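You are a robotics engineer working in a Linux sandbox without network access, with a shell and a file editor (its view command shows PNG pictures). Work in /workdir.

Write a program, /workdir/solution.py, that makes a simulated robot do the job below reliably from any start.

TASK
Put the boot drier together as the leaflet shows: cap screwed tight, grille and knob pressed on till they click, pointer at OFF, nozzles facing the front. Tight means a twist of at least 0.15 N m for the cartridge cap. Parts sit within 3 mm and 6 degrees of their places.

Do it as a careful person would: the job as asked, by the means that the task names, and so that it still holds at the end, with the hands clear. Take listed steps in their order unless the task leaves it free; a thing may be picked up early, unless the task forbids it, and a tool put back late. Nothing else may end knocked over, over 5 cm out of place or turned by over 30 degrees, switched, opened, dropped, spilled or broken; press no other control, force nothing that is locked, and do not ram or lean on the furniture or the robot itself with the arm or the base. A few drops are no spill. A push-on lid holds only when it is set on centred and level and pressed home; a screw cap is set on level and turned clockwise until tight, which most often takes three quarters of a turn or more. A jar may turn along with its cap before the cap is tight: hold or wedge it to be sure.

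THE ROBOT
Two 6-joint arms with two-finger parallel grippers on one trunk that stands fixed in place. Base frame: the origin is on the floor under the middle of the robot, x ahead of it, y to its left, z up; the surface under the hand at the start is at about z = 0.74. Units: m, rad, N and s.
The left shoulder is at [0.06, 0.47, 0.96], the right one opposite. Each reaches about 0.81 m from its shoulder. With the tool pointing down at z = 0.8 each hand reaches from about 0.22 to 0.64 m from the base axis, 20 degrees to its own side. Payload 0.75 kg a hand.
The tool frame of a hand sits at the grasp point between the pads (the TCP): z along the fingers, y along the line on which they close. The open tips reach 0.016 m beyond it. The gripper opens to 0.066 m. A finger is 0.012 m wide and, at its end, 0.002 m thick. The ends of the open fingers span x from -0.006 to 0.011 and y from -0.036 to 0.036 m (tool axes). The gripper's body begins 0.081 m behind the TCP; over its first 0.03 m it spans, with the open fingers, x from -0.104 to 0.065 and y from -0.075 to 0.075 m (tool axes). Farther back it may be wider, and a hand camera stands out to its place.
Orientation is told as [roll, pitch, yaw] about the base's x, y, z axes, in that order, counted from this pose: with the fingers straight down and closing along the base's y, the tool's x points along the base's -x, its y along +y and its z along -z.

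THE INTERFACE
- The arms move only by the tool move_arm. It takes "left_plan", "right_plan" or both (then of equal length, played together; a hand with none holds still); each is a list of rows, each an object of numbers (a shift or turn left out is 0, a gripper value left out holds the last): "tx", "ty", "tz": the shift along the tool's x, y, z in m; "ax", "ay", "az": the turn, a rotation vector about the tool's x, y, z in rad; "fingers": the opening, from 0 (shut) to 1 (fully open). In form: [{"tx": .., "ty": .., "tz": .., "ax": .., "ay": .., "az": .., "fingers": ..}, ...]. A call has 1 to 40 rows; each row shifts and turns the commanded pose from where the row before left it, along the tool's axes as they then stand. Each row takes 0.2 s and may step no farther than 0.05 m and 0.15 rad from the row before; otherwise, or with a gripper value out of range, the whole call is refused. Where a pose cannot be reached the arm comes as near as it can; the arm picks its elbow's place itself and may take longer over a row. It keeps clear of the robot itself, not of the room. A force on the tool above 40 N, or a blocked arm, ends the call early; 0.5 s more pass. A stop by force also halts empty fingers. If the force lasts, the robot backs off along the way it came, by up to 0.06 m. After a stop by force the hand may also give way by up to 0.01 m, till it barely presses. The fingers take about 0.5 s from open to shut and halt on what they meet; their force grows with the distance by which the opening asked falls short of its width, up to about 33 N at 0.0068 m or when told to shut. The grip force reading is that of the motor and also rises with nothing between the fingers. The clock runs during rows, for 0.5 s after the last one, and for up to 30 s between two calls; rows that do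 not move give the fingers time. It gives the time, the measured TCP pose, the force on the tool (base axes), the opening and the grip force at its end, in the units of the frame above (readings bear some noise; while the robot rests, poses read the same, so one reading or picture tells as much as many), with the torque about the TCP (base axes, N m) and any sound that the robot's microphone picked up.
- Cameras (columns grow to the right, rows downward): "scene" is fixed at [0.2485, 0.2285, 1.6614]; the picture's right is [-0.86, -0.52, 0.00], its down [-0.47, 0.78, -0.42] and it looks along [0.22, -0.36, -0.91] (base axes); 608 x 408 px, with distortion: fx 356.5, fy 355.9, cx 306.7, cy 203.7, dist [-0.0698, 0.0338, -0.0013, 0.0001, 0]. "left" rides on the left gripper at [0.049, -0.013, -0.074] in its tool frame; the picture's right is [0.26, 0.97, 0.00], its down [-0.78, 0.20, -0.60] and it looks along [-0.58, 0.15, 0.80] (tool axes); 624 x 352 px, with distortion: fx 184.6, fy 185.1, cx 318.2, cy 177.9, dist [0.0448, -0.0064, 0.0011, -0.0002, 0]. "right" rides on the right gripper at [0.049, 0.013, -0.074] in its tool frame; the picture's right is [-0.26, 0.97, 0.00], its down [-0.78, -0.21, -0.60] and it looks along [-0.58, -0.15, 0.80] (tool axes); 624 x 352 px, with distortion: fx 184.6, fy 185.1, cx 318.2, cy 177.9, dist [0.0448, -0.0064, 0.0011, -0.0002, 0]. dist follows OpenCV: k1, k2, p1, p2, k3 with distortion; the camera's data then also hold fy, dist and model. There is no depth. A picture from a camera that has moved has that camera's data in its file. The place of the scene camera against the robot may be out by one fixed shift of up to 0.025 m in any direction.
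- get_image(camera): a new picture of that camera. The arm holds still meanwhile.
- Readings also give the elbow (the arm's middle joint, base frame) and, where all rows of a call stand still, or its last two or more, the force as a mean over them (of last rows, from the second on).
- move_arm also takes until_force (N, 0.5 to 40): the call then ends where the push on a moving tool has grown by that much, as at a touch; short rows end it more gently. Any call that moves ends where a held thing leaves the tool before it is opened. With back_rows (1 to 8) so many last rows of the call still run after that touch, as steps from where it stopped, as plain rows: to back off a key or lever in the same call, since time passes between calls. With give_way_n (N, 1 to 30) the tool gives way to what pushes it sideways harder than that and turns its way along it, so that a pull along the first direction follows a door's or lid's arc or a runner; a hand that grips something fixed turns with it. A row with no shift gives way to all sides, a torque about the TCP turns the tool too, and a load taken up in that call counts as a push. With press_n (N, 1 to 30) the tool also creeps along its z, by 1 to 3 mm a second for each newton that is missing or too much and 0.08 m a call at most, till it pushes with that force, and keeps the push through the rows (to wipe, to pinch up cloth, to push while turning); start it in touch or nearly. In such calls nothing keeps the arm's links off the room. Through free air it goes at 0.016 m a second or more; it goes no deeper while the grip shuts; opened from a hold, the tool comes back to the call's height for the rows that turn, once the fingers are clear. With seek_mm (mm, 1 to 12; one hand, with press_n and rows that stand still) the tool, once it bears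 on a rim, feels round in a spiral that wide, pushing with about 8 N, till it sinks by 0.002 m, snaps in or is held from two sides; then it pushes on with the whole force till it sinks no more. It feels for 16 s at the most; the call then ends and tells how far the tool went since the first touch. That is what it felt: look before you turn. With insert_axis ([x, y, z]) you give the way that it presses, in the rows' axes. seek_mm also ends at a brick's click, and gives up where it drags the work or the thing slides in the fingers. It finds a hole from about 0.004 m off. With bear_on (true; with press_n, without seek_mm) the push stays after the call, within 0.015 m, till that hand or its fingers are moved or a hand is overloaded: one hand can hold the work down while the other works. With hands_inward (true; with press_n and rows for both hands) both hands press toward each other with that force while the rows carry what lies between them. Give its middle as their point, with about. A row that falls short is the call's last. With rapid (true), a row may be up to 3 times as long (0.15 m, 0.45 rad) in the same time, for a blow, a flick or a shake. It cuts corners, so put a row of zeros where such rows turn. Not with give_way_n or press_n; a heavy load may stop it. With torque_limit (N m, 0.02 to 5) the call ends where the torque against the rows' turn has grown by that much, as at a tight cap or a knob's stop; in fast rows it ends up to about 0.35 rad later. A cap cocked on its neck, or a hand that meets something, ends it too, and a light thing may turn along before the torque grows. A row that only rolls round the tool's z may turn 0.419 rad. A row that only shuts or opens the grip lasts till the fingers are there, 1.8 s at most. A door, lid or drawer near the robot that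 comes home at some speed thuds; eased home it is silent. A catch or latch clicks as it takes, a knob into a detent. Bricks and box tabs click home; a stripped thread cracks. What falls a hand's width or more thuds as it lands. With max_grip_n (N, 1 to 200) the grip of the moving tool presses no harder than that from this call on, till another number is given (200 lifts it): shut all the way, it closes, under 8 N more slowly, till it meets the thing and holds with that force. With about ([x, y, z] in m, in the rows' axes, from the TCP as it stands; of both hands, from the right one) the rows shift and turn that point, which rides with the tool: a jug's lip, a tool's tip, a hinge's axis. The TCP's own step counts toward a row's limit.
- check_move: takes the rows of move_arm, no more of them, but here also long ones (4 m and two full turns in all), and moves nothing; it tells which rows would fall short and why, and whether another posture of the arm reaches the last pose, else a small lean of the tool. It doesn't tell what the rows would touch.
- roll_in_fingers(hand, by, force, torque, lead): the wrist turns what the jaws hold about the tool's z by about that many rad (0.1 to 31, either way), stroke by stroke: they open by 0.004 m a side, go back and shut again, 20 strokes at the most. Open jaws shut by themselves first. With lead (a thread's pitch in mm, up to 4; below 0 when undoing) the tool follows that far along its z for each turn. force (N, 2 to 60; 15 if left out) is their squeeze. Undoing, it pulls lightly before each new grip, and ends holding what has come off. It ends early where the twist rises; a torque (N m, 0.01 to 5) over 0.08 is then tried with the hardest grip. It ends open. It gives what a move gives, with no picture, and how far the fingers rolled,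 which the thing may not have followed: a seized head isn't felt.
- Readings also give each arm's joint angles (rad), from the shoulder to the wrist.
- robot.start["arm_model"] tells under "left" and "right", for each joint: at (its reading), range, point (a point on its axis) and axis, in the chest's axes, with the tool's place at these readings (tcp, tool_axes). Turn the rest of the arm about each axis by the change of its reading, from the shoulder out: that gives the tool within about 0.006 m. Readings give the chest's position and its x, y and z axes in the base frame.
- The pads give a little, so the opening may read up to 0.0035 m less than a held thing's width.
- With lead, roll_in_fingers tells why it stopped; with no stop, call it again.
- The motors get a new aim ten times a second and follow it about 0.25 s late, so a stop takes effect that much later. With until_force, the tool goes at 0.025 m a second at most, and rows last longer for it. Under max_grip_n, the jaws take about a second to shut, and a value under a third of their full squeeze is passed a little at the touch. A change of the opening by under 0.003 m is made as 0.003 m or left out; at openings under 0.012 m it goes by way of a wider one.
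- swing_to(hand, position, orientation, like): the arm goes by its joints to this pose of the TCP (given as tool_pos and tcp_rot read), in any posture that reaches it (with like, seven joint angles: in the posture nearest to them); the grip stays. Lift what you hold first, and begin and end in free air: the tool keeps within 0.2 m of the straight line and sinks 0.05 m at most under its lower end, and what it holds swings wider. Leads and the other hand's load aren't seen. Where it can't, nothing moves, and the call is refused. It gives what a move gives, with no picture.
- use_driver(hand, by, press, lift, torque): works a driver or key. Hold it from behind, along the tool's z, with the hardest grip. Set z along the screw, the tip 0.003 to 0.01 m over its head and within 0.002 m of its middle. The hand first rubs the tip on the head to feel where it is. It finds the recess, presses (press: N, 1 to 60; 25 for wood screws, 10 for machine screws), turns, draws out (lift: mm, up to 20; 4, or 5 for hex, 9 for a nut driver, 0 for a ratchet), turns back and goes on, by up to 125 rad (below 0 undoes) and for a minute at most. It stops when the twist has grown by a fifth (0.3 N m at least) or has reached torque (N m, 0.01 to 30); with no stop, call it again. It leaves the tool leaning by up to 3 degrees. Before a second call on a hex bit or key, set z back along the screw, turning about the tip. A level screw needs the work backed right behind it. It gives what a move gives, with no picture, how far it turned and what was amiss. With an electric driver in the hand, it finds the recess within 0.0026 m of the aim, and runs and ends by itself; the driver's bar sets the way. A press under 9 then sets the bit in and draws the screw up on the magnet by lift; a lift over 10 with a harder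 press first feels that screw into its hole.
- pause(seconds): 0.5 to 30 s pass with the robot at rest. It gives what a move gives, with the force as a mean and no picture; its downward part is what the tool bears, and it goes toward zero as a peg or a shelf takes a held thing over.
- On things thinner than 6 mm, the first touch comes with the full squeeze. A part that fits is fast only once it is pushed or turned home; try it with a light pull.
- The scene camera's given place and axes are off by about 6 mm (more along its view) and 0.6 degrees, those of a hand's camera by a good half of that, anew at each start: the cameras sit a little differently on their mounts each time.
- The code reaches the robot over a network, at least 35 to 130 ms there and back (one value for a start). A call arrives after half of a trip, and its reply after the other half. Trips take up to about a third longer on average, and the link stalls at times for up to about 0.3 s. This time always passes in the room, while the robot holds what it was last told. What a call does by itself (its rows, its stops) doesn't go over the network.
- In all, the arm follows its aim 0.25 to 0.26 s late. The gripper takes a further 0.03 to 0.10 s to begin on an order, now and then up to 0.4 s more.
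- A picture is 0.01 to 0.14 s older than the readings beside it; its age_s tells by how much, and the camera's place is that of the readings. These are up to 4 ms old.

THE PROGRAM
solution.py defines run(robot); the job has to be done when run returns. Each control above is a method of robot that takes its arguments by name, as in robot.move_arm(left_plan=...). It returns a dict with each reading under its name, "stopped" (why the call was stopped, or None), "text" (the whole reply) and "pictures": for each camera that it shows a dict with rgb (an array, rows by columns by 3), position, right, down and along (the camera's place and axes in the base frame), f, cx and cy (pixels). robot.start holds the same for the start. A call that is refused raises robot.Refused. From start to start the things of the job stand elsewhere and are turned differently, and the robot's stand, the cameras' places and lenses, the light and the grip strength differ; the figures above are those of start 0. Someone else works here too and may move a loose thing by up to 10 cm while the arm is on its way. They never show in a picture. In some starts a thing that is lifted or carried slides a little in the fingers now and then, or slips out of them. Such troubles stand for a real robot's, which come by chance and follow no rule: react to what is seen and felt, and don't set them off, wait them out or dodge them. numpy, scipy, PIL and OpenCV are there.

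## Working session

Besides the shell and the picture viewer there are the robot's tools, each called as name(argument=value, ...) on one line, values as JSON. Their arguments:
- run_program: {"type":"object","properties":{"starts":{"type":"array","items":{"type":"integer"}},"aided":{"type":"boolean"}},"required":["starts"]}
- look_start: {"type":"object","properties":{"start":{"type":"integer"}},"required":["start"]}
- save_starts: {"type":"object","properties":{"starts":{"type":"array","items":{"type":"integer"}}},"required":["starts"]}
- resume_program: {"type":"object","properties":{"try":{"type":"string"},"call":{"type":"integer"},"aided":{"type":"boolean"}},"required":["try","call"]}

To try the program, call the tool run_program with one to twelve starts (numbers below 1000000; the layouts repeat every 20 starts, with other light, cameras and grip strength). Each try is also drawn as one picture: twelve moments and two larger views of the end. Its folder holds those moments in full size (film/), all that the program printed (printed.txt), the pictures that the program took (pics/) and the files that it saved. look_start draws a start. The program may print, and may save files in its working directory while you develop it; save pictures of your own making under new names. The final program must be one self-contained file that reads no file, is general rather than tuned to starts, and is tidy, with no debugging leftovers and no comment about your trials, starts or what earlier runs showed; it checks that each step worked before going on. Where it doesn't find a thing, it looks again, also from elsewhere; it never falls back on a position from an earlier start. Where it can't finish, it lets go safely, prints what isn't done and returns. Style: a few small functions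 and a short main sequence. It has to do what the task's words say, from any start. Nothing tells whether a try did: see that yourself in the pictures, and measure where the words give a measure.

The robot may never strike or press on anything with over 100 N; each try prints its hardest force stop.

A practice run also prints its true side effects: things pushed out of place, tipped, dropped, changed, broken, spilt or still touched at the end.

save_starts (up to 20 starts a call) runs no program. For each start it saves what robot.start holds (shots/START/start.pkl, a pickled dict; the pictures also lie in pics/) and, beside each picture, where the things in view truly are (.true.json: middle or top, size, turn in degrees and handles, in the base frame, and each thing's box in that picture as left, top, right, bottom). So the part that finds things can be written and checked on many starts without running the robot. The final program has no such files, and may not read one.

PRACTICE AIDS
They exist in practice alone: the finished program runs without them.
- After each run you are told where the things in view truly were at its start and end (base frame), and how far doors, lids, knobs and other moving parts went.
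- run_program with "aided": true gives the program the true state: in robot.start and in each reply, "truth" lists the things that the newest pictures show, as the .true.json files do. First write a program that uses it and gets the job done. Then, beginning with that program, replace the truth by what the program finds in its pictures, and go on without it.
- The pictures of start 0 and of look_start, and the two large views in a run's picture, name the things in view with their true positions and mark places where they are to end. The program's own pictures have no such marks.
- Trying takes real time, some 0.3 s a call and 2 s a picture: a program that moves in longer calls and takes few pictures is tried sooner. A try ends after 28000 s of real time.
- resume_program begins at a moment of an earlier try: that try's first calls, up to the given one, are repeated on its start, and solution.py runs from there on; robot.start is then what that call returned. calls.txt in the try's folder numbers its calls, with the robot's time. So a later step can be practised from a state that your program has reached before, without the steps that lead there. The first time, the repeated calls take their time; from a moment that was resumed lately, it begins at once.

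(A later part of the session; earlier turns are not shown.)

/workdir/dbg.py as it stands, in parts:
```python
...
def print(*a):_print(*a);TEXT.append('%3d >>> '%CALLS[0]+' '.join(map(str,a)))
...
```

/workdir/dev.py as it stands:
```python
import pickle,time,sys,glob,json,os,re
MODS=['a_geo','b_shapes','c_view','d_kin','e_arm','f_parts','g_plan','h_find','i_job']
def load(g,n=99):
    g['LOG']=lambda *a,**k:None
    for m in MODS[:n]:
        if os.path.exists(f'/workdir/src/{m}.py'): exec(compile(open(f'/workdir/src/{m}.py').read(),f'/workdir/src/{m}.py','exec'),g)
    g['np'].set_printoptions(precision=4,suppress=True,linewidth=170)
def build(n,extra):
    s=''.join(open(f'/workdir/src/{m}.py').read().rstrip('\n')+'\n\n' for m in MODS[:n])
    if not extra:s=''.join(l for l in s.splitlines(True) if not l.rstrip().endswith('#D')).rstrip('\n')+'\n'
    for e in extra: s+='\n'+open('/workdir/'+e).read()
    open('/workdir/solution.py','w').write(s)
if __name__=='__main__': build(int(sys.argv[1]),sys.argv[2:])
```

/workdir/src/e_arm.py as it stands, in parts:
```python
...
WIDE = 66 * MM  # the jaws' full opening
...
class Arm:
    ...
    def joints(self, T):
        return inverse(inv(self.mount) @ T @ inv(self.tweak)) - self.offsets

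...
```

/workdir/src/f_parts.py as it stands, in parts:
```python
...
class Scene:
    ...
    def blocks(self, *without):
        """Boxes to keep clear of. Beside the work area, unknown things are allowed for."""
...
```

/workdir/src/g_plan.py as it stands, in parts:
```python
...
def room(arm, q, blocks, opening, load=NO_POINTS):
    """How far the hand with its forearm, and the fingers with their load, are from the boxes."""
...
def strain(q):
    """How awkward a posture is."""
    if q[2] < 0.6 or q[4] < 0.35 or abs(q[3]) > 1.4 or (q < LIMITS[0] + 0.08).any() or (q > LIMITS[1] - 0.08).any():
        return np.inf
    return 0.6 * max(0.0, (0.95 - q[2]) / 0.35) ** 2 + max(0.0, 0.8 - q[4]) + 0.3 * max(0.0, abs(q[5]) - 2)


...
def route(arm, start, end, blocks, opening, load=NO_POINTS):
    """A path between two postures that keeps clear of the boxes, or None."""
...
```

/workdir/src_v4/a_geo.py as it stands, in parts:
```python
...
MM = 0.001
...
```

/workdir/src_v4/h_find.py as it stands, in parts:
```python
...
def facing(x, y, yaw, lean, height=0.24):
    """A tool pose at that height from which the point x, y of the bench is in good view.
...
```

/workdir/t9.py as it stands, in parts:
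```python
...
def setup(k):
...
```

```bash
cd /workdir && grep -H "  find" runs/02[5-9]*/log.txt runs/030*/log.txt | grep '#' | sed 's/runs.//; s/.log.txt//; s/  */ /g' | cut -c1-150; grep -H "no longer" runs/*/printed.txt | sed 's/runs.//; s/.printed.txt//' | cut -c1-100
```

```text
028_start140:393 find shoe nozzle 0.72 [-220.9 160.4 0. 0.1 -0. -64.2 1. ] [71] #87
028_start147: 87 find grille 0.92 [-222.9 -118.5 0.4 0.1 -0.1 157.7 1. ] [92] #15
029_start144: 50 find filter 0.82 [-59.6 143.3 -0.1 0. -0. 49.2 1. ] [81] #4
029_start144: 90 find grille 0.87 [-229.8 -55.2 -0.4 0. 0. 156.4 1. ] [87] #16
029_start144:159 find cap 0.82 [-311.5 -25.3 0.2 0. 0. 24.2 1. ] [82] #36
029_start144:286 find cap 0.29 [-31.7 -45.4 62.6 -1.8 -2.4 -0.3 1. ] [12 28] #49
029_start144:288 find cap 0.28 [-33.6 -45.7 63.1 -0.9 -5.9 -0.1 1. ] [14 28] #50
029_start144:290 find cap 0.28 [-33.6 -45.7 63.1 -0.9 -5.9 -0.1 1. ] [14 28] #51
029_start144:292 find cap 0.28 [-33.6 -45.7 63.1 -0.9 -5.9 -0.1 1. ] [14 28] #52
029_start144:294 find cap 0.28 [-33.6 -45.7 63.1 -0.9 -5.9 -0.1 1. ] [14 28] #53
029_start144:296 find cap 0.28 [-33.6 -45.7 63.1 -0.9 -5.9 -0.1 1. ] [14 28] #54
029_start144:298 find cap 0.33 [-85.4 41.4 60.6 -4.2 -5.2 12.7 1. ] [15 32] #55
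029_start144:300 find cap 0.33 [-85.4 41.4 60.6 -4.2 -5.2 12.7 1. ] [15 32] #56
029_start144:303 find cap 0.33 [-85.4 41.4 60.6 -4.2 -5.2 12.7 1. ] [15 32] #57
029_start144:305 find cap 0.33 [-85.4 41.4 60.6 -4.2 -5.2 12.7 1. ] [15 32] #58
029_start144:307 find cap 0.33 [-85.4 41.4 60.6 -4.2 -5.2 12.7 1. ] [17 32] #59
029_start144:309 find cap 0.33 [-85.4 41.4 60.6 -4.2 -5.2 12.7 1. ] [15 32] #60
029_start144:312 find cap 0.33 [-85.4 41.4 60.6 -4.2 -5.2 12.7 1. ] [15 32] #61
029_start144:314 find cap 0.30 [-87.7 40.4 62. -5.8 -1.2 0.3 1. ] [15 29] #62
029_start144:316 find cap 0.43 [-84.8 -37. 60.9 1.5 -7.4 12.7 1. ] [15 42] #63
029_start144:318 find cap 0.42 [-107.7 -25.9 59.1 -1. -2.1 13.9 1. ] [16 42] #64
029_start144:320 find cap 0.42 [-107.7 -25.9 59.1 -1. -2.1 13.9 1. ] [16 42] #65
029_start144:322 find cap 0.40 [-109.2 -26. 58.9 -0.5 0.1 12.9 1. ] [16 40] #66
029_start144:325 find cap 0.42 [-108.7 -26. 58.6 -0.9 -0.9 13.4 1. ] [16 41] #67
029_start144:327 find cap 0.42 [-108.7 -26. 58.6 -0.9 -0.9 13.4 1. ] [16 41] #68
029_start144:329 find cap 0.41 [-109.1 -25.8 59.1 -0.6 -0.1 12.7 1. ] [19 40] #69
029_start144:331 find cap 0.41 [-109.1 -25.8 59.1 -0.6 -0.1 12.7 1. ] [18 40] #70
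029_start144:336 find cap 0.36 [-81.1 40. 63.7 -3.6 4.8 13.2 1. ] [14 35] #71
029_start144:338 find cap 0.32 [-33.2 -45.7 62.8 0. -1.5 13.1 1. ] [15 32] #72
029_start144:340 find cap 0.32 [-33.2 -45.7 62.8 0. -1.5 13.1 1. ] [15 32] #73
029_start144:342 find cap 0.32 [-33.2 -45.7 62.8 0. -1.5 13.1 1. ] [15 32] #74
029_start144:344 find cap 0.32 [-33.2 -45.7 62.8 0. -1.5 13.1 1. ] [15 32] #75
029_start144:346 find cap 0.32 [-33.2 -45.7 62.8 0. -1.5 13.1 1. ] [15 32] #76
029_start144:348 find cap 0.33 [-80.9 40. 61.9 -3.9 4.6 11.4 1. ] [ 9 32] #77
029_start144:350 find cap 0.33 [-80.9 40. 61.9 -3.9 4.6 11.4 1. ] [ 9 32] #78
029_start144:353 find cap 0.33 [-80.9 40. 61.9 -3.9 4.6 11.4 1. ] [10 32] #79
029_start144:355 find cap 0.33 [-80.9 40. 61.9 -3.9 4.6 11.4 1. ] [ 8 32] #80
029_start144:357 find cap 0.33 [-80.9 40. 61.9 -3.9 4.6 11.4 1. ] [13 32] #81
029_start144:359 find cap 0.33 [-80.9 40. 61.9 -3.9 4.6 11.4 1. ] [17 32] #82
029_start144:362 find cap 0.33 [-80.9 40. 61.9 -3.9 4.6 11.4 1. ] [17 32] #83
029_start144:364 find cap 0.25 [-34.4 -45.5 62.8 -0.1 -1.3 -0.8 1. ] [17 25] #84
029_start144:366 find cap 0.45 [-84. -35.3 60.3 5.7 -8.9 -0.4 1. ] [17 45] #85
029_start144:368 find cap 0.36 [-109.7 -26.2 58.3 0.2 2.8 1.9 1. ] [18 36] #86
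029_start144:370 find cap 0.36 [-109.7 -26.2 58.3 0.2 2.8 1.9 1. ] [18 36] #87
029_start144:372 find cap 0.39 [-109.5 -25.9 58.7 0.2 2. 0.4 1. ] [18 39] #88
029_start144:375 find cap 0.39 [-109.4 -25.7 58.7 0.4 1.5 0.2 1. ] [18 39] #89
029_start144:377 find cap 0.39 [-109.4 -25.7 58.7 0.4 1.5 0.2 1. ] [18 39] #90
029_start144:379 find cap 0.39 [-109.7 -26.1 58.7 -0.5 1.4 0.9 1. ] [20 38] #91
029_start144:381 find cap 0.39 [-109.7 -26.1 58.7 -0.5 1.4 0.9 1. ] [19 38] #92
029_start145:103 find cartridge 0.78 [-113.6 -69.5 60.6 -0.1 0.3 1.2 1. ] [18 23 77 72] #19
029_start145:224 find knob 0.41 [213.3 46.4 -0.2 0. 0. -41.4 1. ] [41 38] #45
029_start145:226 find knob 0.32 [ 111.4 -110.4 0.2 -0. -0. 144. 1. ] [32 28] #46
029_start145:229 find knob 0.32 [ 111.4 -110.4 0.2 -0. -0. 144. 1. ] [32 28] #47
029_start145:231 find knob 0.32 [ 111.4 -110.4 0.2 -0. -0. 144. 1. ] [32 28] #48
029_start145:233 find knob 0.35 [ 112.2 -109.9 0.2 -0. -0. 70.4 1. ] [35 28] #49
029_start145:235 find knob 0.35 [ 112.2 -109.9 0.2 -0. -0. 70.4 1. ] [35 28] #50
029_start145:237 find knob 0.31 [ 111.9 -109.9 0.2 0. 0. -175.2 1. ] [31 28] #51
029_start145:240 find knob 0.31 [ 111.9 -109.9 0.2 0. 0. -175.2 1. ] [31 28] #52
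029_start145:242 find knob 0.34 [ 111.5 -109.6 0.2 0. -0. -90. 1. ] [34 28] #53
029_start145:244 find knob 0.34 [ 111.5 -109.6 0.2 0. -0. -90. 1. ] [34 28] #54
029_start145:246 find knob 0.34 [ 111.5 -109.6 0.2 0. -0. -90. 1. ] [34 30] #55
029_start145:248 find knob 0.34 [ 111.5 -109.6 0.2 0. -0. -90. 1. ] [34 30] #56
029_start145:251 find knob 0.34 [ 111.5 -109.6 0.2 0. -0. -90. 1. ] [34 30] #57
029_start145:253 find knob 0.34 [ 112. -109.3 0.2 0. -0. -175.2 1. ] [33 29] #58
029_start145:255 find knob 0.32 [ 112.3 -109.4 0.1 0. -0. -163.2 1. ] [32 29] #59
029_start145:257 find knob 0.36 [108.2 -33.5 59.5 -2. -6.3 161.5 1. ] [33 35] #60
029_start145:259 find knob 0.36 [108.2 -33.5 59.5 -2. -6.3 161.5 1. ] [33 35] #61
029_start145:262 find knob 0.36 [108.2 -33.5 59.5 -2. -6.3 161.5 1. ] [33 35] #62
029_start145:264 find knob 0.35 [118.4 -62.8 60.8 -0.3 -7.4 152.9 1. ] [31 34] #63
029_start145:266 find knob 0.31 [ 111.8 -109.1 0.1 0. -0. -163. 1. ] [31 30] #64
029_start145:268 find knob 0.37 [ 111.9 -109.7 0. -0. -0. 146.5 1. ] [36 30] #65
029_start145:270 find knob 0.37 [ 111.9 -109.7 0. -0. -0. 146.5 1. ] [36 30] #66
029_start145:274 find knob 0.34 [118.7 -64.3 62.8 1.4 1.5 -17.4 1. ] [33 33] #67
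029_start145:276 find knob 0.39 [ 213.4 46.7 -0.2 -0. 0. -102. 1. ] [38 26] #68
029_start145:279 find knob 0.39 [ 213.4 46.7 -0.2 -0. 0. -102. 1. ] [38 26] #69
029_start145:281 find knob 0.39 [ 213.4 46.7 -0.2 -0. 0. -102. 1. ] [38 26] #70
029_start145:283 find knob 0.36 [ 112. -109.9 0.2 0. -0. 70.9 1. ] [36 26] #71
029_start145:285 find knob 0.36 [ 112. -109.9 0.2 0. -0. 70.9 1. ] [36 26] #72
029_start145:287 find knob 0.39 [ 213.4 46.7 -0.2 -0. 0. -102. 1. ] [38 26] #73
029_start145:290 find knob 0.39 [ 213.4 46.7 -0.2 -0. 0. -102. 1. ] [38 26] #74
029_start145:292 find knob 0.39 [ 213.4 46.7 -0.2 -0. 0. -102. 1. ] [38 26] #75
029_start145:294 find knob 0.34 [ 111.4 -109.9 0.2 0. 0. -175.9 1. ] [33 26] #76
029_start145:296 find knob 0.34 [ 111.4 -109.9 0.2 0. 0. -175.9 1. ] [33 26] #77
029_start145:298 find knob 0.34 [ 111.4 -109.9 0.2 0. 0. -175.9 1. ] [33 26] #78
029_start145:301 find knob 0.34 [ 111.4 -109.9 0.2 0. 0. -175.9 1. ] [33 26] #79
029_start145:303 find knob 0.35 [ 111.4 -110. 0.2 0. 0. -151. 1. ] [34 28] #80
029_start145:305 find knob 0.32 [ 111.8 -110.1 0.1 -0. 0. -163.2 1. ] [31 27] #81
029_start145:307 find knob 0.35 [ 112.3 -107.8 0.2 0. 0. 179.7 1. ] [34 34] #82
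029_start145:309 find knob 0.35 [ 112.3 -107.8 0.2 0. 0. 179.7 1. ] [34 34] #83
029_start145:312 find knob 0.35 [ 112.3 -107.8 0.2 0. 0. 179.7 1. ] [34 34] #84
029_start145:314 find knob 0.35 [118.7 -63.1 61.3 -0.5 -6. 153.9 1. ] [32 34] #85
029_start145:316 find knob 0.35 [119. -63. 61.8 -1.7 -8.1 157.2 1. ] [32 35] #86
029_start145:318 find knob 0.35 [119. -63. 61.8 -1.7 -8.1 157.2 1. ] [34 35] #87
029_start145:320 find knob 0.35 [119. -63. 61.8 -1.7 -8.1 157.2 1. ] [34 35] #88
029_start148: 43 find filter 0.75 [-163.9 -135. -0. -0. -0. 169.5 1. ] [74] #3
029_start148:123 find cartridge 0.68 [-284. 80.3 12.9 43.5 99.5 99.9 0. ] [28 67 29 51] #24
029_start149: 50 find filter 0.57 [-171.3 -153.1 0.7 -0. 0. 96. 1. ] [57 30] #4
029_start149:144 find cap 0.78 [-301.7 -48.7 0.1 0. 0.1 11.2 1. ] [78] #31
029_start149:334 find cap 0.88 [-281.2 -139. 0.3 -0. -0. 25.2 1. ] [88] #68
029_start150: 50 find filter 0.81 [-176.7 -127.3 -0.2 0. -0. -13.8 1. ] [80] #4
029_start150: 90 find grille 0.88 [-34.5 34.4 66.8 -11.8 -9.1 179.1 1. ] [60 87] #16
029_start150:136 find cartridge 0.83 [-76.3 -10.9 74.3 40.4 101.8 102.3 0. ] [17 38 40 82] #29
029_start150:202 find cap 0.36 [-276.4 -43. 0. 0. 0. 0.3 1. ] [35 0] #46
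029_start150:204 find cap 0.36 [-276.2 -42.7 0. 0. 0. 12.3 1. ] [35 0] #47
029_start150:206 find cap 0.41 [-278. -43.2 0. 0. -0. 24.8 1. ] [40 0] #48
029_start150:208 find cap 0.41 [-278. -43.2 0. 0. -0. 24.8 1. ] [40 0] #49
029_start150:210 find cap 0.37 [-276.4 -42.5 -0. 0. -0. -0.1 1. ] [37 0] #50
029_start150:212 find cap 0.37 [-276.4 -42.5 -0. 0. -0. -0.1 1. ] [37 0] #51
029_start150:214 find cap 0.37 [-276.4 -42.5 -0. 0. -0. -0.1 1. ] [37 0] #52
029_start150:216 find cap 0.37 [-276.4 -42.5 -0. 0. -0. -0.1 1. ] [37 0] #53
029_start150:219 find cap 0.37 [-276.4 -42.5 -0. 0. -0. -0.1 1. ] [37 0] #54
029_start150:221 find cap 0.37 [-276.4 -42.5 -0. 0. -0. -0.1 1. ] [37 0] #55
029_start150:223 find cap 0.37 [-276.4 -42.5 -0. 0. -0. -0.1 1. ] [37 0] #56
029_start150:225 find cap 0.37 [-276.4 -42.5 -0. 0. -0. -0.1 1. ] [37 0] #57
029_start150:228 find cap 0.36 [-276.4 -42.9 0. 0. 0. 12.2 1. ] [35 0] #58
029_start150:230 find cap 0.30 [-299.5 -92. -0.1 0. -0. 12.5 1. ] [30 0] #59
029_start150:232 find cap 0.34 [-276.5 -42.8 -0. 0. -0. 12.2 1. ] [33 0] #60
029_start150:234 find cap 0.32 [-299.8 -92. -0.1 0. -0. 24.5 1. ] [32 0] #61
029_start150:236 find cap 0.26 [-278.4 -38.2 0.2 -0. -0. 12.6 1. ] [26 0] #62
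029_start150:238 find cap 0.29 [-276.5 -42.9 0. 0. -0. 12.1 1. ] [29 0] #63
029_start150:241 find cap 0.29 [-276.5 -42.9 0. 0. -0. 12.1 1. ] [28 0] #64
029_start150:243 find cap 0.29 [-276.5 -42.9 0. 0. -0. 12.1 1. ] [28 0] #65
029_start150:245 find cap 0.29 [-276.5 -42.7 0.1 0. -0. 12. 1. ] [28 0] #66
029_start150:247 find cap 0.29 [-276.5 -42.7 0.1 0. -0. 12. 1. ] [28 0] #67
029_start150:252 find cap 0.32 [-275.9 -42.7 0. 0. -0. -0. 1. ] [32 0] #68
029_start150:254 find cap 0.36 [-280.2 -36.6 -0. 0. -0. 0.3 1. ] [36 0] #69
029_start150:256 find cap 0.37 [-276.3 -42.8 -0. 0. -0. 12.2 1. ] [37 0] #70
029_start150:258 find cap 0.37 [-276.3 -42.8 -0. 0. -0. 12.2 1. ] [37 0] #71
029_start150:260 find cap 0.37 [-276.3 -42.8 -0. 0. -0. 12.2 1. ] [37 0] #72
029_start150:262 find cap 0.37 [-276.3 -42.8 -0. 0. -0. 12.2 1. ] [37 0] #73
029_start150:264 find cap 0.37 [-276.3 -42.8 -0. 0. -0. 12.2 1. ] [37 0] #74
029_start150:266 find cap 0.37 [-276.3 -42.8 -0. 0. -0. 12.2 1. ] [37 0] #75
029_start150:269 find cap 0.37 [-276.3 -42.8 -0. 0. -0. 12.2 1. ] [37 0] #76
029_start150:271 find cap 0.37 [-276.3 -42.8 -0. 0. -0. 12.2 1. ] [37 0] #77
029_start150:273 find cap 0.37 [-276.3 -42.8 -0. 0. -0. 12.2 1. ] [37 0] #78
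029_start150:275 find cap 0.37 [-276.3 -42.8 -0. 0. -0. 12.2 1. ] [37 0] #79
029_start150:278 find cap 0.35 [-276.3 -42.9 0. 0. -0. 11.9 1. ] [34 0] #80
029_start150:280 find cap 0.31 [-277.4 -35.6 -0.1 -0. 0. 11.4 1. ] [31 0] #81
029_start150:282 find cap 0.30 [-297.8 -91.3 -0.1 -0. 0. 24.4 1. ] [29 0] #82
029_start150:284 find cap 0.32 [-295.6 -92. -0.1 -0. 0. 12. 1. ] [31 0] #83
029_start150:286 find cap 0.27 [-278.3 -38.1 0.2 -0. -0. 12.2 1. ] [26 0] #84
029_start150:288 find cap 0.29 [-276.5 -43.1 -0. 0. 0. 12.3 1. ] [28 0] #85
029_start150:291 find cap 0.26 [-278.3 -38.1 0.2 -0. -0. 12.2 1. ] [26 0] #86
029_start150:293 find cap 0.26 [-278.3 -38.1 0.2 -0. -0. 12.2 1. ] [26 0] #87
029_start150:295 find cap 0.30 [-278.9 -40.3 0.3 0. -0. 0.5 1. ] [30 0] #88
029_start150:297 find cap 0.30 [-278.9 -40.3 0.3 0. -0. 0.5 1. ] [30 0] #89
029_start151:183 find drip catcher 0.56 [196.3 -22.4 -0.4 0. 0. 136.8 1. ] [55 34] #34
029_start151:307 find air duct 0.55 [-329.9 98.5 24.3 66.6 68.3 -56.6 -0. ] [22 45 54 0 0 0] #66
029_start151:328 find air duct 0.54 [-51.1 216.9 26.5 95.1 0.7 0.9 -0.1] [27 54 35 32 51 34] #71
029_start151:337 find air duct 0.52 [-327.8 98.7 1.6 81.7 7. 7.9 0.1] [15 52 27 0 0 0] #73
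029_start151:346 find air duct 0.56 [-328.3 99.1 8.5 84.5 9. 6. 0.1] [15 56 40 0 0 0] #75
029_start151:385 find air duct 0.29 [-337.2 42.1 -1.2 -0.2 0.2 -88.2 1. ] [29 26 26 0 0 0] #85
029_start151:387 find air duct 0.29 [-337.2 42.1 -1.2 -0.2 0.2 -88.2 1. ] [29 25 25 0 0 0] #86
029_start151:389 find air duct 0.29 [-136.9 156.3 0.1 -0. 0. 11.5 1. ] [29 26 22 0 0 0] #87
029_start151:391 find air duct 0.33 [ 67.5 162.2 0.1 -0.1 0. 173. 1. ] [32 26 22 0 0 0] #88
029_start151:393 find air duct 0.27 [ 68. 165.6 -0. -0.1 -0. 147.2 1. ] [27 24 20 0 0 0] #89
029_start151:396 find air duct 0.34 [122.5 167.5 -0.1 0. -0. 1.2 1. ] [34 24 20 0 0 0] #90
029_start151:398 find air duct 0.32 [ 58.2 174.8 0. -0. 0. -178.4 1. ] [32 24 20 0 0 0] #91
029_start151:400 find air duct 0.32 [ 58.2 174.8 0. -0. 0. -178.4 1. ] [32 24 20 0 0 0] #92
029_start151:402 find air duct 0.33 [ 58. 174.8 0. -0. 0. -178. 1. ] [32 24 20 0 0 0] #93
029_start151:405 find air duct 0.33 [ 58. 174.8 0. -0. 0. -178. 1. ] [32 24 20 0 0 0] #94
029_start151:407 find air duct 0.33 [ 58. 174.8 0. -0. 0. -178. 1. ] [32 24 22 0 0 0] #95
029_start151:409 find air duct 0.33 [ 58. 174.8 0. -0. 0. -178. 1. ] [32 24 22 0 0 0] #96
029_start151:411 find air duct 0.33 [ 58. 174.8 0. -0. 0. -178. 1. ] [32 25 22 0 0 0] #97
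029_start151:413 find air duct 0.31 [ 97.9 166.1 0.1 -0. 0. -0.3 1. ] [31 25 24 0 0 0] #98
029_start151:415 find air duct 0.31 [ 97.9 166.1 0.1 -0. 0. -0.3 1. ] [31 26 20 0 0 0] #99
029_start151:418 find air duct 0.32 [ -51.9 91.7 17.2 -0.5 -121.7 -127.8 0.1] [29 31 24 0 0 0] #100
029_start151:420 find air duct 0.30 [ 92.2 173.9 -0. -0. -0. 171. 1. ] [29 27 24 0 0 0] #101
029_start151:422 find air duct 0.32 [ 57.7 174.6 0.3 -0. -0. -0.9 1. ] [32 25 24 0 0 0] #102
029_start151:424 find air duct 0.30 [ 43.6 167.9 0.1 -0. 0. 149. 1. ] [30 25 28 0 0 0] #103
029_start151:429 find air duct 0.27 [-336.2 42.3 -0.9 -0.2 0.2 -89.2 1. ] [27 26 26 0 0 0] #104
029_start151:431 find air duct 0.27 [-336.2 42.3 -0.9 -0.2 0.2 -89.2 1. ] [26 26 25 0 0 0] #105
029_start151:433 find air duct 0.30 [-136.4 154.1 0.2 -0. 0.1 11.9 1. ] [30 29 23 0 0 0] #106
029_start151:435 find air duct 0.28 [124.4 167.3 -0. 0. -0. -91.2 1. ] [28 25 23 0 0 0] #107
029_start151:437 find air duct 0.28 [ 67.9 149.8 0. 0. -0.1 133. 1. ] [27 24 23 0 0 0] #108
029_start151:440 find air duct 0.32 [128.3 173.9 -0.1 -0.1 0.1 -90.4 1. ] [32 24 23 0 0 0] #109
029_start151:442 find air duct 0.32 [ 63.8 161.8 0.1 -0.1 0. 174.1 1. ] [31 24 23 0 0 0] #110
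029_start151:444 find air duct 0.32 [ 63.8 161.8 0.1 -0.1 0. 174.1 1. ] [31 24 23 0 0 0] #111
029_start151:446 find air duct 0.31 [ 64.1 175.8 0. -0. 0. -177.4 1. ] [30 24 23 0 0 0] #112
029_start151:449 find air duct 0.31 [ 64.1 175.8 0. -0. 0. -177.4 1. ] [30 24 23 0 0 0] #113
029_start151:451 find air duct 0.31 [ 64.1 175.8 0. -0. 0. -177.4 1. ] [30 24 24 0 0 0] #114
029_start151:453 find air duct 0.31 [ 64.1 175.8 0. -0. 0. -177.4 1. ] [30 24 23 0 0 0] #115
029_start151:455 find air duct 0.31 [ 64.1 175.8 0. -0. 0. -177.4 1. ] [30 25 25 0 0 0] #116
029_start151:457 find air duct 0.31 [ 48.7 168. 0. -0. 0. -91.4 1. ] [31 28 25 0 0 0] #117
029_start151:459 find air duct 0.31 [ 64.1 175.8 0. -0. 0. -177.4 1. ] [30 25 23 0 0 0] #118
029_start151:462 find air duct 0.31 [ 64.1 175.8 0. -0. 0. -177.4 1. ] [31 26 22 0 0 0] #119
029_start151:464 find air duct 0.31 [113.8 167.5 -0. 0. -0. 159.4 1. ] [30 25 23 0 0 0] #120
029_start151:466 find air duct 0.32 [ 58.4 175.4 0. -0.1 0. 0.2 1. ] [31 23 24 0 0 0] #121
029_start151:468 find air duct 0.28 [ 44.1 166.1 -0.1 0. -0. 147.4 1. ] [28 24 24 0 0 0] #122
029_start153:131 find cartridge 0.53 [-105.6 33.4 71.5 69. 67.5 70.5 0. ] [17 30 27 52] #26
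029_start153:144 find cartridge 0.52 [-54.7 35.6 67.7 68.5 -68.1 -69.9 0. ] [24 38 32 51] #29
029_start153:154 find cartridge 0.64 [-167.5 155.3 12.2 72.9 -63.4 -63.4 -0. ] [23 63 31 40] #31
029_start153:175 find shoe nozzle 0.72 [-187.3 25.6 28. 41.8 -90. 36.7 -0.1] [36 40 31 55 71 43 36 28 33 35] #36
029_start153:299 find cap 0.73 [-295.1 -38.9 0.5 0. 0.1 24.1 1. ] [73] #70
029_start153:899 find cap 0.78 [-281.1 81.9 0.3 0. -0. 24.1 1. ] [78] #182
029_start161: 97 find grille 0.56 [-213.9 10. -0.1 0. 0. 64.7 1. ] [56 37] #17
029_start161:112 find grille 0.65 [-214.8 14.6 -0.7 0. 0. 70.5 1. ] [65 23] #22
029_start161:403 find grille 0.60 [-198.3 -24. -0.1 -0. 0.1 118.8 1. ] [59 21] #95
030_start152:102 find cartridge 0.66 [-56.1 33.2 60.9 66.8 -69.1 -68.2 0. ] [ 0 20 35 65] #19
030_start152:126 find cartridge 0.50 [-104.8 33.9 78.2 75.1 71.4 68.8 -0.1] [14 24 36 49] #24
030_start152:146 find cartridge 0.46 [-47. 80.3 71.8 92.2 0.4 -0.9 -0. ] [16 34 39 45] #29
030_start152:149 find cartridge 0.45 [ -47.2 30.6 70.5 -0.5 -123.7 -129.5 0. ] [ 8 33 42 45] #30
030_start152:152 find cartridge 0.45 [ -47.2 30.6 70.5 -0.5 -123.7 -129.5 0. ] [14 25 42 45] #31
030_start152:155 find cartridge 0.45 [ -47.2 30.6 70.5 -0.5 -123.7 -129.5 0. ] [14 25 42 45] #32
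030_start152:158 find cartridge 0.45 [ -47.2 30.6 70.5 -0.5 -123.7 -129.5 0. ] [10 25 38 45] #33
030_start152:161 find cartridge 0.45 [ -47.2 30.6 70.5 -0.5 -123.7 -129.5 0. ] [10 25 38 45] #34
030_start152:164 find cartridge 0.50 [-47. 73.2 70.6 89.3 -0.1 -0.6 0. ] [19 25 42 49] #35
030_start154:103 find cartridge 0.54 [-144.4 50.6 11.7 47.1 -100.5 -94.6 -0.1] [23 54 29 52] #18
030_start154:456 find shoe nozzle 0.61 [-234.4 -27.2 22.4 81.4 -8.6 -11.5 0.1] [34 60 47 42 38 33 30 23 22 20] #107
030_start154:466 find shoe nozzle 0.66 [253.2 104.2 -0. 0.1 0.1 28.3 1. ] [66 44 31 59 47 34 39 33 53 36] #109
030_start154:542 find shoe nozzle 0.61 [-286. -87.5 16.8 91.3 10.2 10.5 -0. ] [41 61 52 37 48 0 0 0 0 0] #130
030_start154:559 find shoe nozzle 0.58 [-285.7 -88.4 17. 87. 12.6 8.7 0. ] [44 58 48 42 34 0 0 0 0 0] #135
030_start154:611 find shoe nozzle 0.58 [-275.2 -22.8 0.1 0.2 0.1 47.1 1. ] [57 36 36 38 38 0 0 0 0 0] #149
030_start156:124 find cap 0.76 [-261.1 36.6 -0.1 0. -0. 25.5 1. ] [75] #24
030_start156:249 find air duct 0.47 [-151.9 47.8 87.2 75.1 70.3 67.5 -0.1] [28 31 28 43 47 34] #52
030_start156:288 find air duct 0.41 [ 20.3 53.8 76.2 65.9 -72.1 -65.8 -0. ] [26 38 33 39 41 31] #63
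030_start156:291 find air duct 0.45 [ 19.3 47.2 77.3 66.7 -70.7 -66.8 0. ] [26 35 33 31 45 30] #64
030_start156:294 find air duct 0.45 [ 19.3 47.2 77.3 66.7 -70.7 -66.8 0. ] [26 39 34 31 45 30] #65
030_start156:297 find air duct 0.45 [ 19.3 47.2 77.3 66.7 -70.7 -66.8 0. ] [27 34 27 31 45 30] #66
030_start156:300 find air duct 0.43 [ 19.4 47.8 77. 66.8 -70.4 -66.3 0. ] [27 34 31 27 42 36] #67
030_start156:303 find air duct 0.43 [ 19.4 47.8 77. 66.8 -70.4 -66.3 0. ] [30 37 36 27 42 36] #68
030_start156:306 find air duct 0.39 [-136.6 49.4 77.7 67.8 69.9 62.6 -0. ] [31 37 36 26 39 33] #69
030_start156:310 find air duct 0.39 [-136.6 49.4 77.7 67.8 69.9 62.6 -0. ] [32 37 36 26 39 33] #70
030_start156:313 find air duct 0.39 [-136.6 49.4 77.7 67.8 69.9 62.6 -0. ] [32 37 36 26 39 33] #71
030_start156:316 find air duct 0.39 [-136.6 49.4 77.7 67.8 69.9 62.6 -0. ] [34 37 36 26 39 33] #72
030_start156:319 find air duct 0.39 [-136.6 49.4 77.7 67.8 69.9 62.6 -0. ] [34 37 36 26 39 33] #73
030_start156:322 find air duct 0.39 [-136.6 49.4 77.7 67.8 69.9 62.6 -0. ] [34 37 36 26 39 33] #74
030_start156:326 find air duct 0.39 [-136.6 49.4 77.7 67.8 69.9 62.6 -0. ] [34 37 37 26 39 33] #75
030_start156:329 find air duct 0.36 [ 18.9 4.6 78.8 71.1 -69. -71.3 -0. ] [34 35 31 27 36 34] #76
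030_start156:332 find air duct 0.36 [ -3.2 43.9 79. 70.9 -69.8 -71.9 -0. ] [34 32 29 28 35 35] #77
030_start156:335 find air duct 0.36 [-142.1 81.7 18.3 1.9 123.6 127.1 0. ] [33 36 34 25 31 27] #78
030_start156:339 find air duct 0.36 [-142.1 81.7 18.3 1.9 123.6 127.1 0. ] [34 36 33 25 28 31] #79
030_start156:342 find air duct 0.36 [-142.2 81.6 18.7 1.8 123.7 127.3 0. ] [28 36 33 25 28 31] #80
030_start156:345 find air duct 0.35 [-142.2 81.6 18.7 1.8 123.7 127.3 0. ] [26 34 26 21 31 31] #81
030_start156:348 find air duct 0.34 [-313.5 112.4 19. 64.3 -72.9 -69.6 0. ] [28 34 27 21 31 31] #82
030_start156:351 find air duct 0.49 [-136.7 53.4 74. 70.9 68.7 69.9 -0. ] [26 32 29 25 48 28] #83
030_start157:104 find cartridge 0.87 [-99.9 70.9 59.6 0.4 0. 10.2 1. ] [24 33 86 47] #20
030_start157:265 find air duct 0.47 [ 161.2 41.2 80.5 127.8 -0.6 -126.2 -0. ] [34 46 41 37 29 47] #56
030_start157:306 find air duct 0.57 [276. 124.5 14.7 78.3 -48.3 -37.6 0. ] [32 57 47 29 46 30] #67
030_start157:315 find shoe nozzle 0.73 [163.4 -4.9 0.7 0.1 -0.1 -76.4 1. ] [73] #69
030_start157:326 find air duct 0.69 [272.4 122.2 7.7 69.4 -45.9 -40.7 0.2] [33 68 33 0 0 0] #71
030_start159:112 find cartridge 0.56 [-36.3 119.7 -0. -0. -0. 11.4 1. ] [55 53 0 0] #19
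030_start159:132 find cartridge 0.54 [ 10.7 99.7 11.9 26.2 -112.2 -113.2 0. ] [41 53 0 0] #24
030_start160:124 find cartridge 0.55 [-152. 28.8 9.7 3.5 -123.9 -128.4 0. ] [32 54 44 42] #24
019_start78:Trying again: the brace is no longer where it was
020_start71:Trying again: the air duct is no longer where it was
023_start82:Trying again: the brace is no longer where it was
023_start93:Trying again: the grille is no longer where it was
023_start94:Trying again: the brace is no longer where it was
023_start95:Trying again: the grille is no longer where it was
023_start95:Trying again: the grille is no longer where it was
024_start103:Trying again: the shoe nozzle is no longer where it was
024_start107:Trying again: the shoe nozzle is no longer where it was
024_start119:Trying again: the air duct is no longer where it was
025_start122:Trying again: the shoe nozzle is no longer where it was
025_start126:Trying again: the filter is no longer where it was
025_start129:Trying again: the knob is no longer where it was
025_start129:Trying again: the shoe nozzle is no longer where it was
028_start140:Trying again: the shoe nozzle is no longer where it was
028_start147:Trying again: the grille is no longer where it was
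029_start144:Trying again: the cap is no longer where it was
029_start148:Trying again: the filter is no longer where it was
029_start149:Trying again: the cap is no longer where it was
029_start151:Trying again: the air duct is no longer where it was
029_start151:Trying again: the air duct is no longer where it was
029_start151:Trying again: the air duct is no longer where it was
029_start153:Trying again: the cartridge is no longer where it was
029_start153:Trying again: the cartridge is no longer where it was
029_start153:Trying again: the cap is no longer where it was
029_start161:Trying again: the grille is no longer where it was
029_start161:Trying again: the grille is no longer where it was
030_start154:Trying again: the shoe nozzle is no longer where it was
030_start154:Trying again: the shoe nozzle is no longer where it was
030_start154:Trying again: the shoe nozzle is no longer where it was
030_start154:Trying again: the shoe nozzle is no longer where it was
030_start156:Trying again: the cap is no longer where it was
030_start156:Trying again: the air duct is no longer where it was
030_start157:Trying again: the air duct is no longer where it was
030_start157:Trying again: the shoe nozzle is no longer where it was
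030_start157:Trying again: the air duct is no longer where it was
```

```bash
cd /workdir && cat ed.py t29.py && cat t9.py && cat sab.py
```

```text
def sub(f,a,b):
    f=f if '.' in f else [x for x in __import__('glob').glob('/workdir/src/*.py') if x.split('/')[-1][0]==f][0]
    s=open(f).read();assert s.count(a)==1,(f,a,s.count(a));open(f,'w').write(s.replace(a,b))
def block(f,a,b,new):
    f=f if '.' in f else [x for x in __import__('glob').glob('/workdir/src/*.py') if x.split('/')[-1][0]==f][0]
    s=open(f).read();i=s.index(a);j=s.index(b,i) if b else len(s);open(f,'w').write(s[:i]+new+s[j:])
from dev import *
load(globals(),9)
exec(open('x0.py').read())
class R:pass
def get(run,call):
    S=pickle.load(open(f'runs/{run}/snap.pkl','rb'))[call]
    scene=Scene();scene.__dict__.update(S['scene'])
    for p,d in zip(scene.parts,S['parts']):p.__dict__.update(d)
    arms=[]
    for s in S['arms']:
        a=object.__new__(Arm);a.__dict__.update(s);arms.append(a)
    return arms,scene
if __name__=='__main__':
  for run,call,i in (('020_start66',124,0),('020_start66',136,0),('020_start64',332,1)):
    arms,scene=get(run,call);a=arms[i];T=a.tool()
    print(run,call,'q',a.q.round(2),'tool',T[:3,3]*1000,'room',np.array(room(a,a.q,scene.blocks(),a.opening))*1000)
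    for p in scene.parts:
        top=apply(inv(T)@p.pose,lattice([-p.size[0]/2,p.size[0]/2],[-p.size[1]/2,p.size[1]/2],[p.size[2]]))*1000
        if p.size[2]>0.06 or p.name=='brace':
            if norm(top[:,:2]).min()<150:print('  ',p.name,p.fitted,top.round(0).tolist())
    print('  leaflet top',apply(inv(T)@scene.leaflet@pose(R=rot(0,-20*DEG)),lattice([-.21,0,.21],[0],[.305])).round(3).tolist())
def probe(run,call,i):
    arms,scene=get(run,call);a=arms[i];T=a.tool()
    print(run,call,'q',a.q.round(2),'tool',(T[:3,3]*1000).round(),'room',(np.array(room(a,a.q,scene.blocks(),a.opening))*1000).round(),'open',a.opening)
    for p in scene.parts:
        top=apply(inv(T)@p.pose,lattice([-p.size[0]/2,p.size[0]/2],[-p.size[1]/2,p.size[1]/2],[p.size[2]]))*1000
        if norm(top[:,:2]).min()<110:print('  ',p.name,p.fitted,top.round(0).astype(int).tolist())
from dev import *
load(globals(),9)
import truth
class FR:
    def __init__(s,k):s.start=pickle.load(open(f'shots/{k}/start.pkl','rb'))
Arm.locate_eye=lambda s,p:None
KEY={'filter':'pleated air filter','grille':'filter grille','cartridge':'scent cartridge','cap':'cartridge cap','drip catcher':'drip catcher','knob':'timer knob','air duct':'air duct','brace':'duct brace','shoe nozzle':'shoe nozzle'}
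def setup(k):
    r=FR(k);arms=[Arm(r,h) for h in('left','right')];T=truth.things(k);b=[t for t in T if t['name']=='boot drier base'][0]
    B=flat(*b['centre'][:2],b['yaw']*DEG)
    for a in arms:a.mount=inv(B)@a.mount;a.q=resting(a)
    P=lambda t,y=0:inv(B)@flat(*t['centre'][:2],(t['yaw']+y)*DEG)
    sc=Scene();lf=[t for t in T if t['name']=='leaflet']
    front=np.mean([apply(arm.mount@inv(arm.shoulder),[0.165,0,BENCH]) for arm in arms],0)
    sc.stand=flat(*front[:2],np.arctan2(*(arms[1].mount-arms[0].mount)[1::-1,3]))
    used=[]
    for p in sc.parts:
        c=sorted([t for t in T if t['name']==KEY[p.name] and t not in used],key=lambda t:-t['centre'][1])
        if c:p.pose=P(c[0],17 if p.name=='knob' else 0);used.append(c[0])
    sc.leaflet=P(lf[0])@flat(0,-0.0825) if lf else flat(0,0.19)
    sc.mark_area()
    return arms,sc
def show(c): return '%s %s%+d%s%s%s %.1f'%(c.part.name[:4].strip() if ' ' not in c.part.name else c.part.name.split()[1][:4],c.arm.hand[0],round(c.grip.lean/DEG),'*'*int(abs(c.grip.pinch[:2,3]).max()>0.003),'' if on_drier(c.goal) else (' VIA%d,%d' if upright(c.goal) else ' LAY%d,%d')%tuple(c.goal[:2,3]*1000),'',c.cost)
def culprit(c,sc):
    a=c.arm;B=sc.blocks(c.part);names=['bench','stand','L1','L2','R','wall','poster','leaflet','deck','neck','shaft']+[p.name for p in sc.others(c.part)];out=[]
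    for tag,T,op in(('take',c.part.pose@c.grip.pose,c.grip.open),('leave',c.goal@c.grip.pose,c.grip.width+0.008)):
        finger=FINGER+[0,op/2,0];F=np.concatenate([finger,finger*[1,-1,1]])
        for nm,P,lim in(('body',BODY,0.012),('fing',F,0.004)):
            for k,n in enumerate(names):
                g=min(gaps(apply(backed(T,x),P),(B[0][k:k+1],B[1][k:k+1])).min() for x in(0,0.0175,0.035))
                if g<lim and not(tag=='leave' and nm=='fing') and n!='bench':out.append('%s-%s-%s %.1f'%(tag,nm,n,g*1000))
    return ' ['+', '.join(out)+']' if out else ''
if __name__=='__main__':
  for k in map(int,sys.argv[1:]) if sys.argv[1:] else range(20):
    arms,sc=setup(k);s='%2d '%k;t=time.time()
    for p in sc.parts:
        if p.pose is None:s+='(no %s) '%p.name;p.pose=p.place;p.fitted=True
    for name in dict.fromkeys(p.name for p in sc.parts):
        for _ in range(6):
            parts=[p for p in sc.parts if p.name==name and not p.fitted]
            if not parts:break
            c=next_carry(arms,sc,parts)
            if not c.arm:
                s+='NONE %s | '%name
                for p in parts:p.pose=p.place;p.fitted=True
                break
            if c.cost>1.5 or not on_drier(c.goal) or culprit(c,sc):s+=show(c)+culprit(c,sc)+' | '
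            c.part.pose=c.goal
            if on_drier(c.goal):
                twin=min(parts,key=lambda tw:norm(tw.place[:3,3]-c.goal[:3,3]));twin.place=c.part.place;c.part.place=c.goal;c.part.fitted=True
    print(s,'%.0fs'%(time.time()-t),flush=True)
_take=take;ARMED=[];RNG=[];PICK=[]
def take(arm,scene,part,grip):
    _take(arm,scene,part,grip)
    if not RNG:
        RNG.append(np.random.default_rng(int(abs(arm.q.sum())*1e6)));PICK.extend(RNG[0].choice(DROP,NDROP,replace=False))
    if part.name in PICK:PICK.remove(part.name);ARMED.append(1)
_send=Arm.send
def send(self,rows,**o):
    if ARMED and self.part:
        ARMED.clear();k=min(int(RNG[0].integers(4,11)),len(rows)-1);rows=[dict(r) for r in rows[:k+3]]
        rows[k]['fingers']=min(1,(self.opening+0.012)/WIDE);print('SABOTAGE',self.part.name,'row',k)
        _send(self,rows);_send(self,[{'fingers':0.},{'tz':0.}])
        return 'sabotage'
    return _send(self,rows,**o)
Arm.send=send
DROP=['cartridge','air duct','shoe nozzle'];NDROP=2
```

```bash
cd /workdir && cp -r src src_v5 && cat > t50.py <<'E'
from t9 import *
arms,sc=setup(19)
def try_(point,yaw,opts):
    p=sc.parts[2];p.pose=None;p.lost_at=np.r_[point,0];blocks=sc.blocks()
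    for height,turn,lean,arm in itertools.product(*opts,sorted(arms,key=lambda arm:arm.side*point[0])):
        q=arm.joints(facing(*point[:2],yaw+turn,lean,height))
        if strain(q)<1 and min(room(arm,q,blocks,WIDE))>25*MM and route(arm,arm.q,q,blocks,arm.opening):return '%s%2d/%3d/%3d'%(arm.hand[0],height*100,turn,lean)
    return '-----------'
for opts in(((0.17,0.22,0.28),(0,30,-30),(0,15,-15)),((0.17,0.22,0.28),(0,30,-30,55,-55),(0,15,-15,30))):
  for y in(0.16,0.11,0,-0.14):
    print(' | '.join(' '.join(try_(np.array([x,y]),yaw,opts) for yaw in(0,80,-80)) for x in(-0.28,-0.16,-0.04,0.2)),flush=True)
  print()
E
python3 t50.py
```

```text
l22/  0/ 15 l17/ 30/-15 l17/  0/ 15 | l17/  0/ 15 ----------- l22/ 30/ 15 | ----------- ----------- ----------- | r22/  0/ 15 r22/-30/ 15 -----------
l17/  0/ 15 l17/  0/-15 l17/  0/ 15 | l17/  0/ 15 l22/ 30/-15 l22/  0/ 15 | ----------- ----------- ----------- | r17/  0/ 15 r22/  0/ 15 r17/ 30/ 15
l17/  0/  0 l17/  0/  0 l17/  0/  0 | l17/  0/  0 l17/  0/  0 l17/  0/  0 | l17/  0/ 15 r17/  0/ 15 l17/  0/ 15 | r17/  0/  0 r17/  0/  0 r17/  0/  0
l17/  0/  0 l17/  0/  0 l17/  0/  0 | l17/  0/  0 l17/  0/  0 l17/  0/  0 | l17/  0/  0 l17/  0/  0 l17/  0/  0 | r17/  0/  0 r17/  0/  0 r17/  0/  0

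l17/  0/ 30 l17/ 30/-15 l17/  0/ 15 | l17/  0/ 15 l17/-55/ 30 l17/ 55/ 30 | r17/ 30/ 30 r17/-30/ 30 l17/ 30/ 30 | r17/  0/ 30 r17/  0/ 30 r22/ 55/ 30
l17/  0/ 15 l17/  0/-15 l17/  0/ 15 | l17/  0/ 15 l17/ 55/-15 l17/ 30/ 30 | l17/  0/ 30 r17/  0/ 30 l17/  0/ 30 | r17/  0/ 15 r17/  0/ 30 r17/ 30/ 15
l17/  0/  0 l17/  0/  0 l17/  0/  0 | l17/  0/  0 l17/  0/  0 l17/  0/  0 | l17/  0/ 15 r17/  0/ 15 l17/  0/ 15 | r17/  0/  0 r17/  0/  0 r17/  0/  0
l17/  0/  0 l17/  0/  0 l17/  0/  0 | l17/  0/  0 l17/  0/  0 l17/  0/  0 | l17/  0/  0 l17/  0/  0 l17/  0/  0 | r17/  0/  0 r17/  0/  0 r17/  0/  0
```

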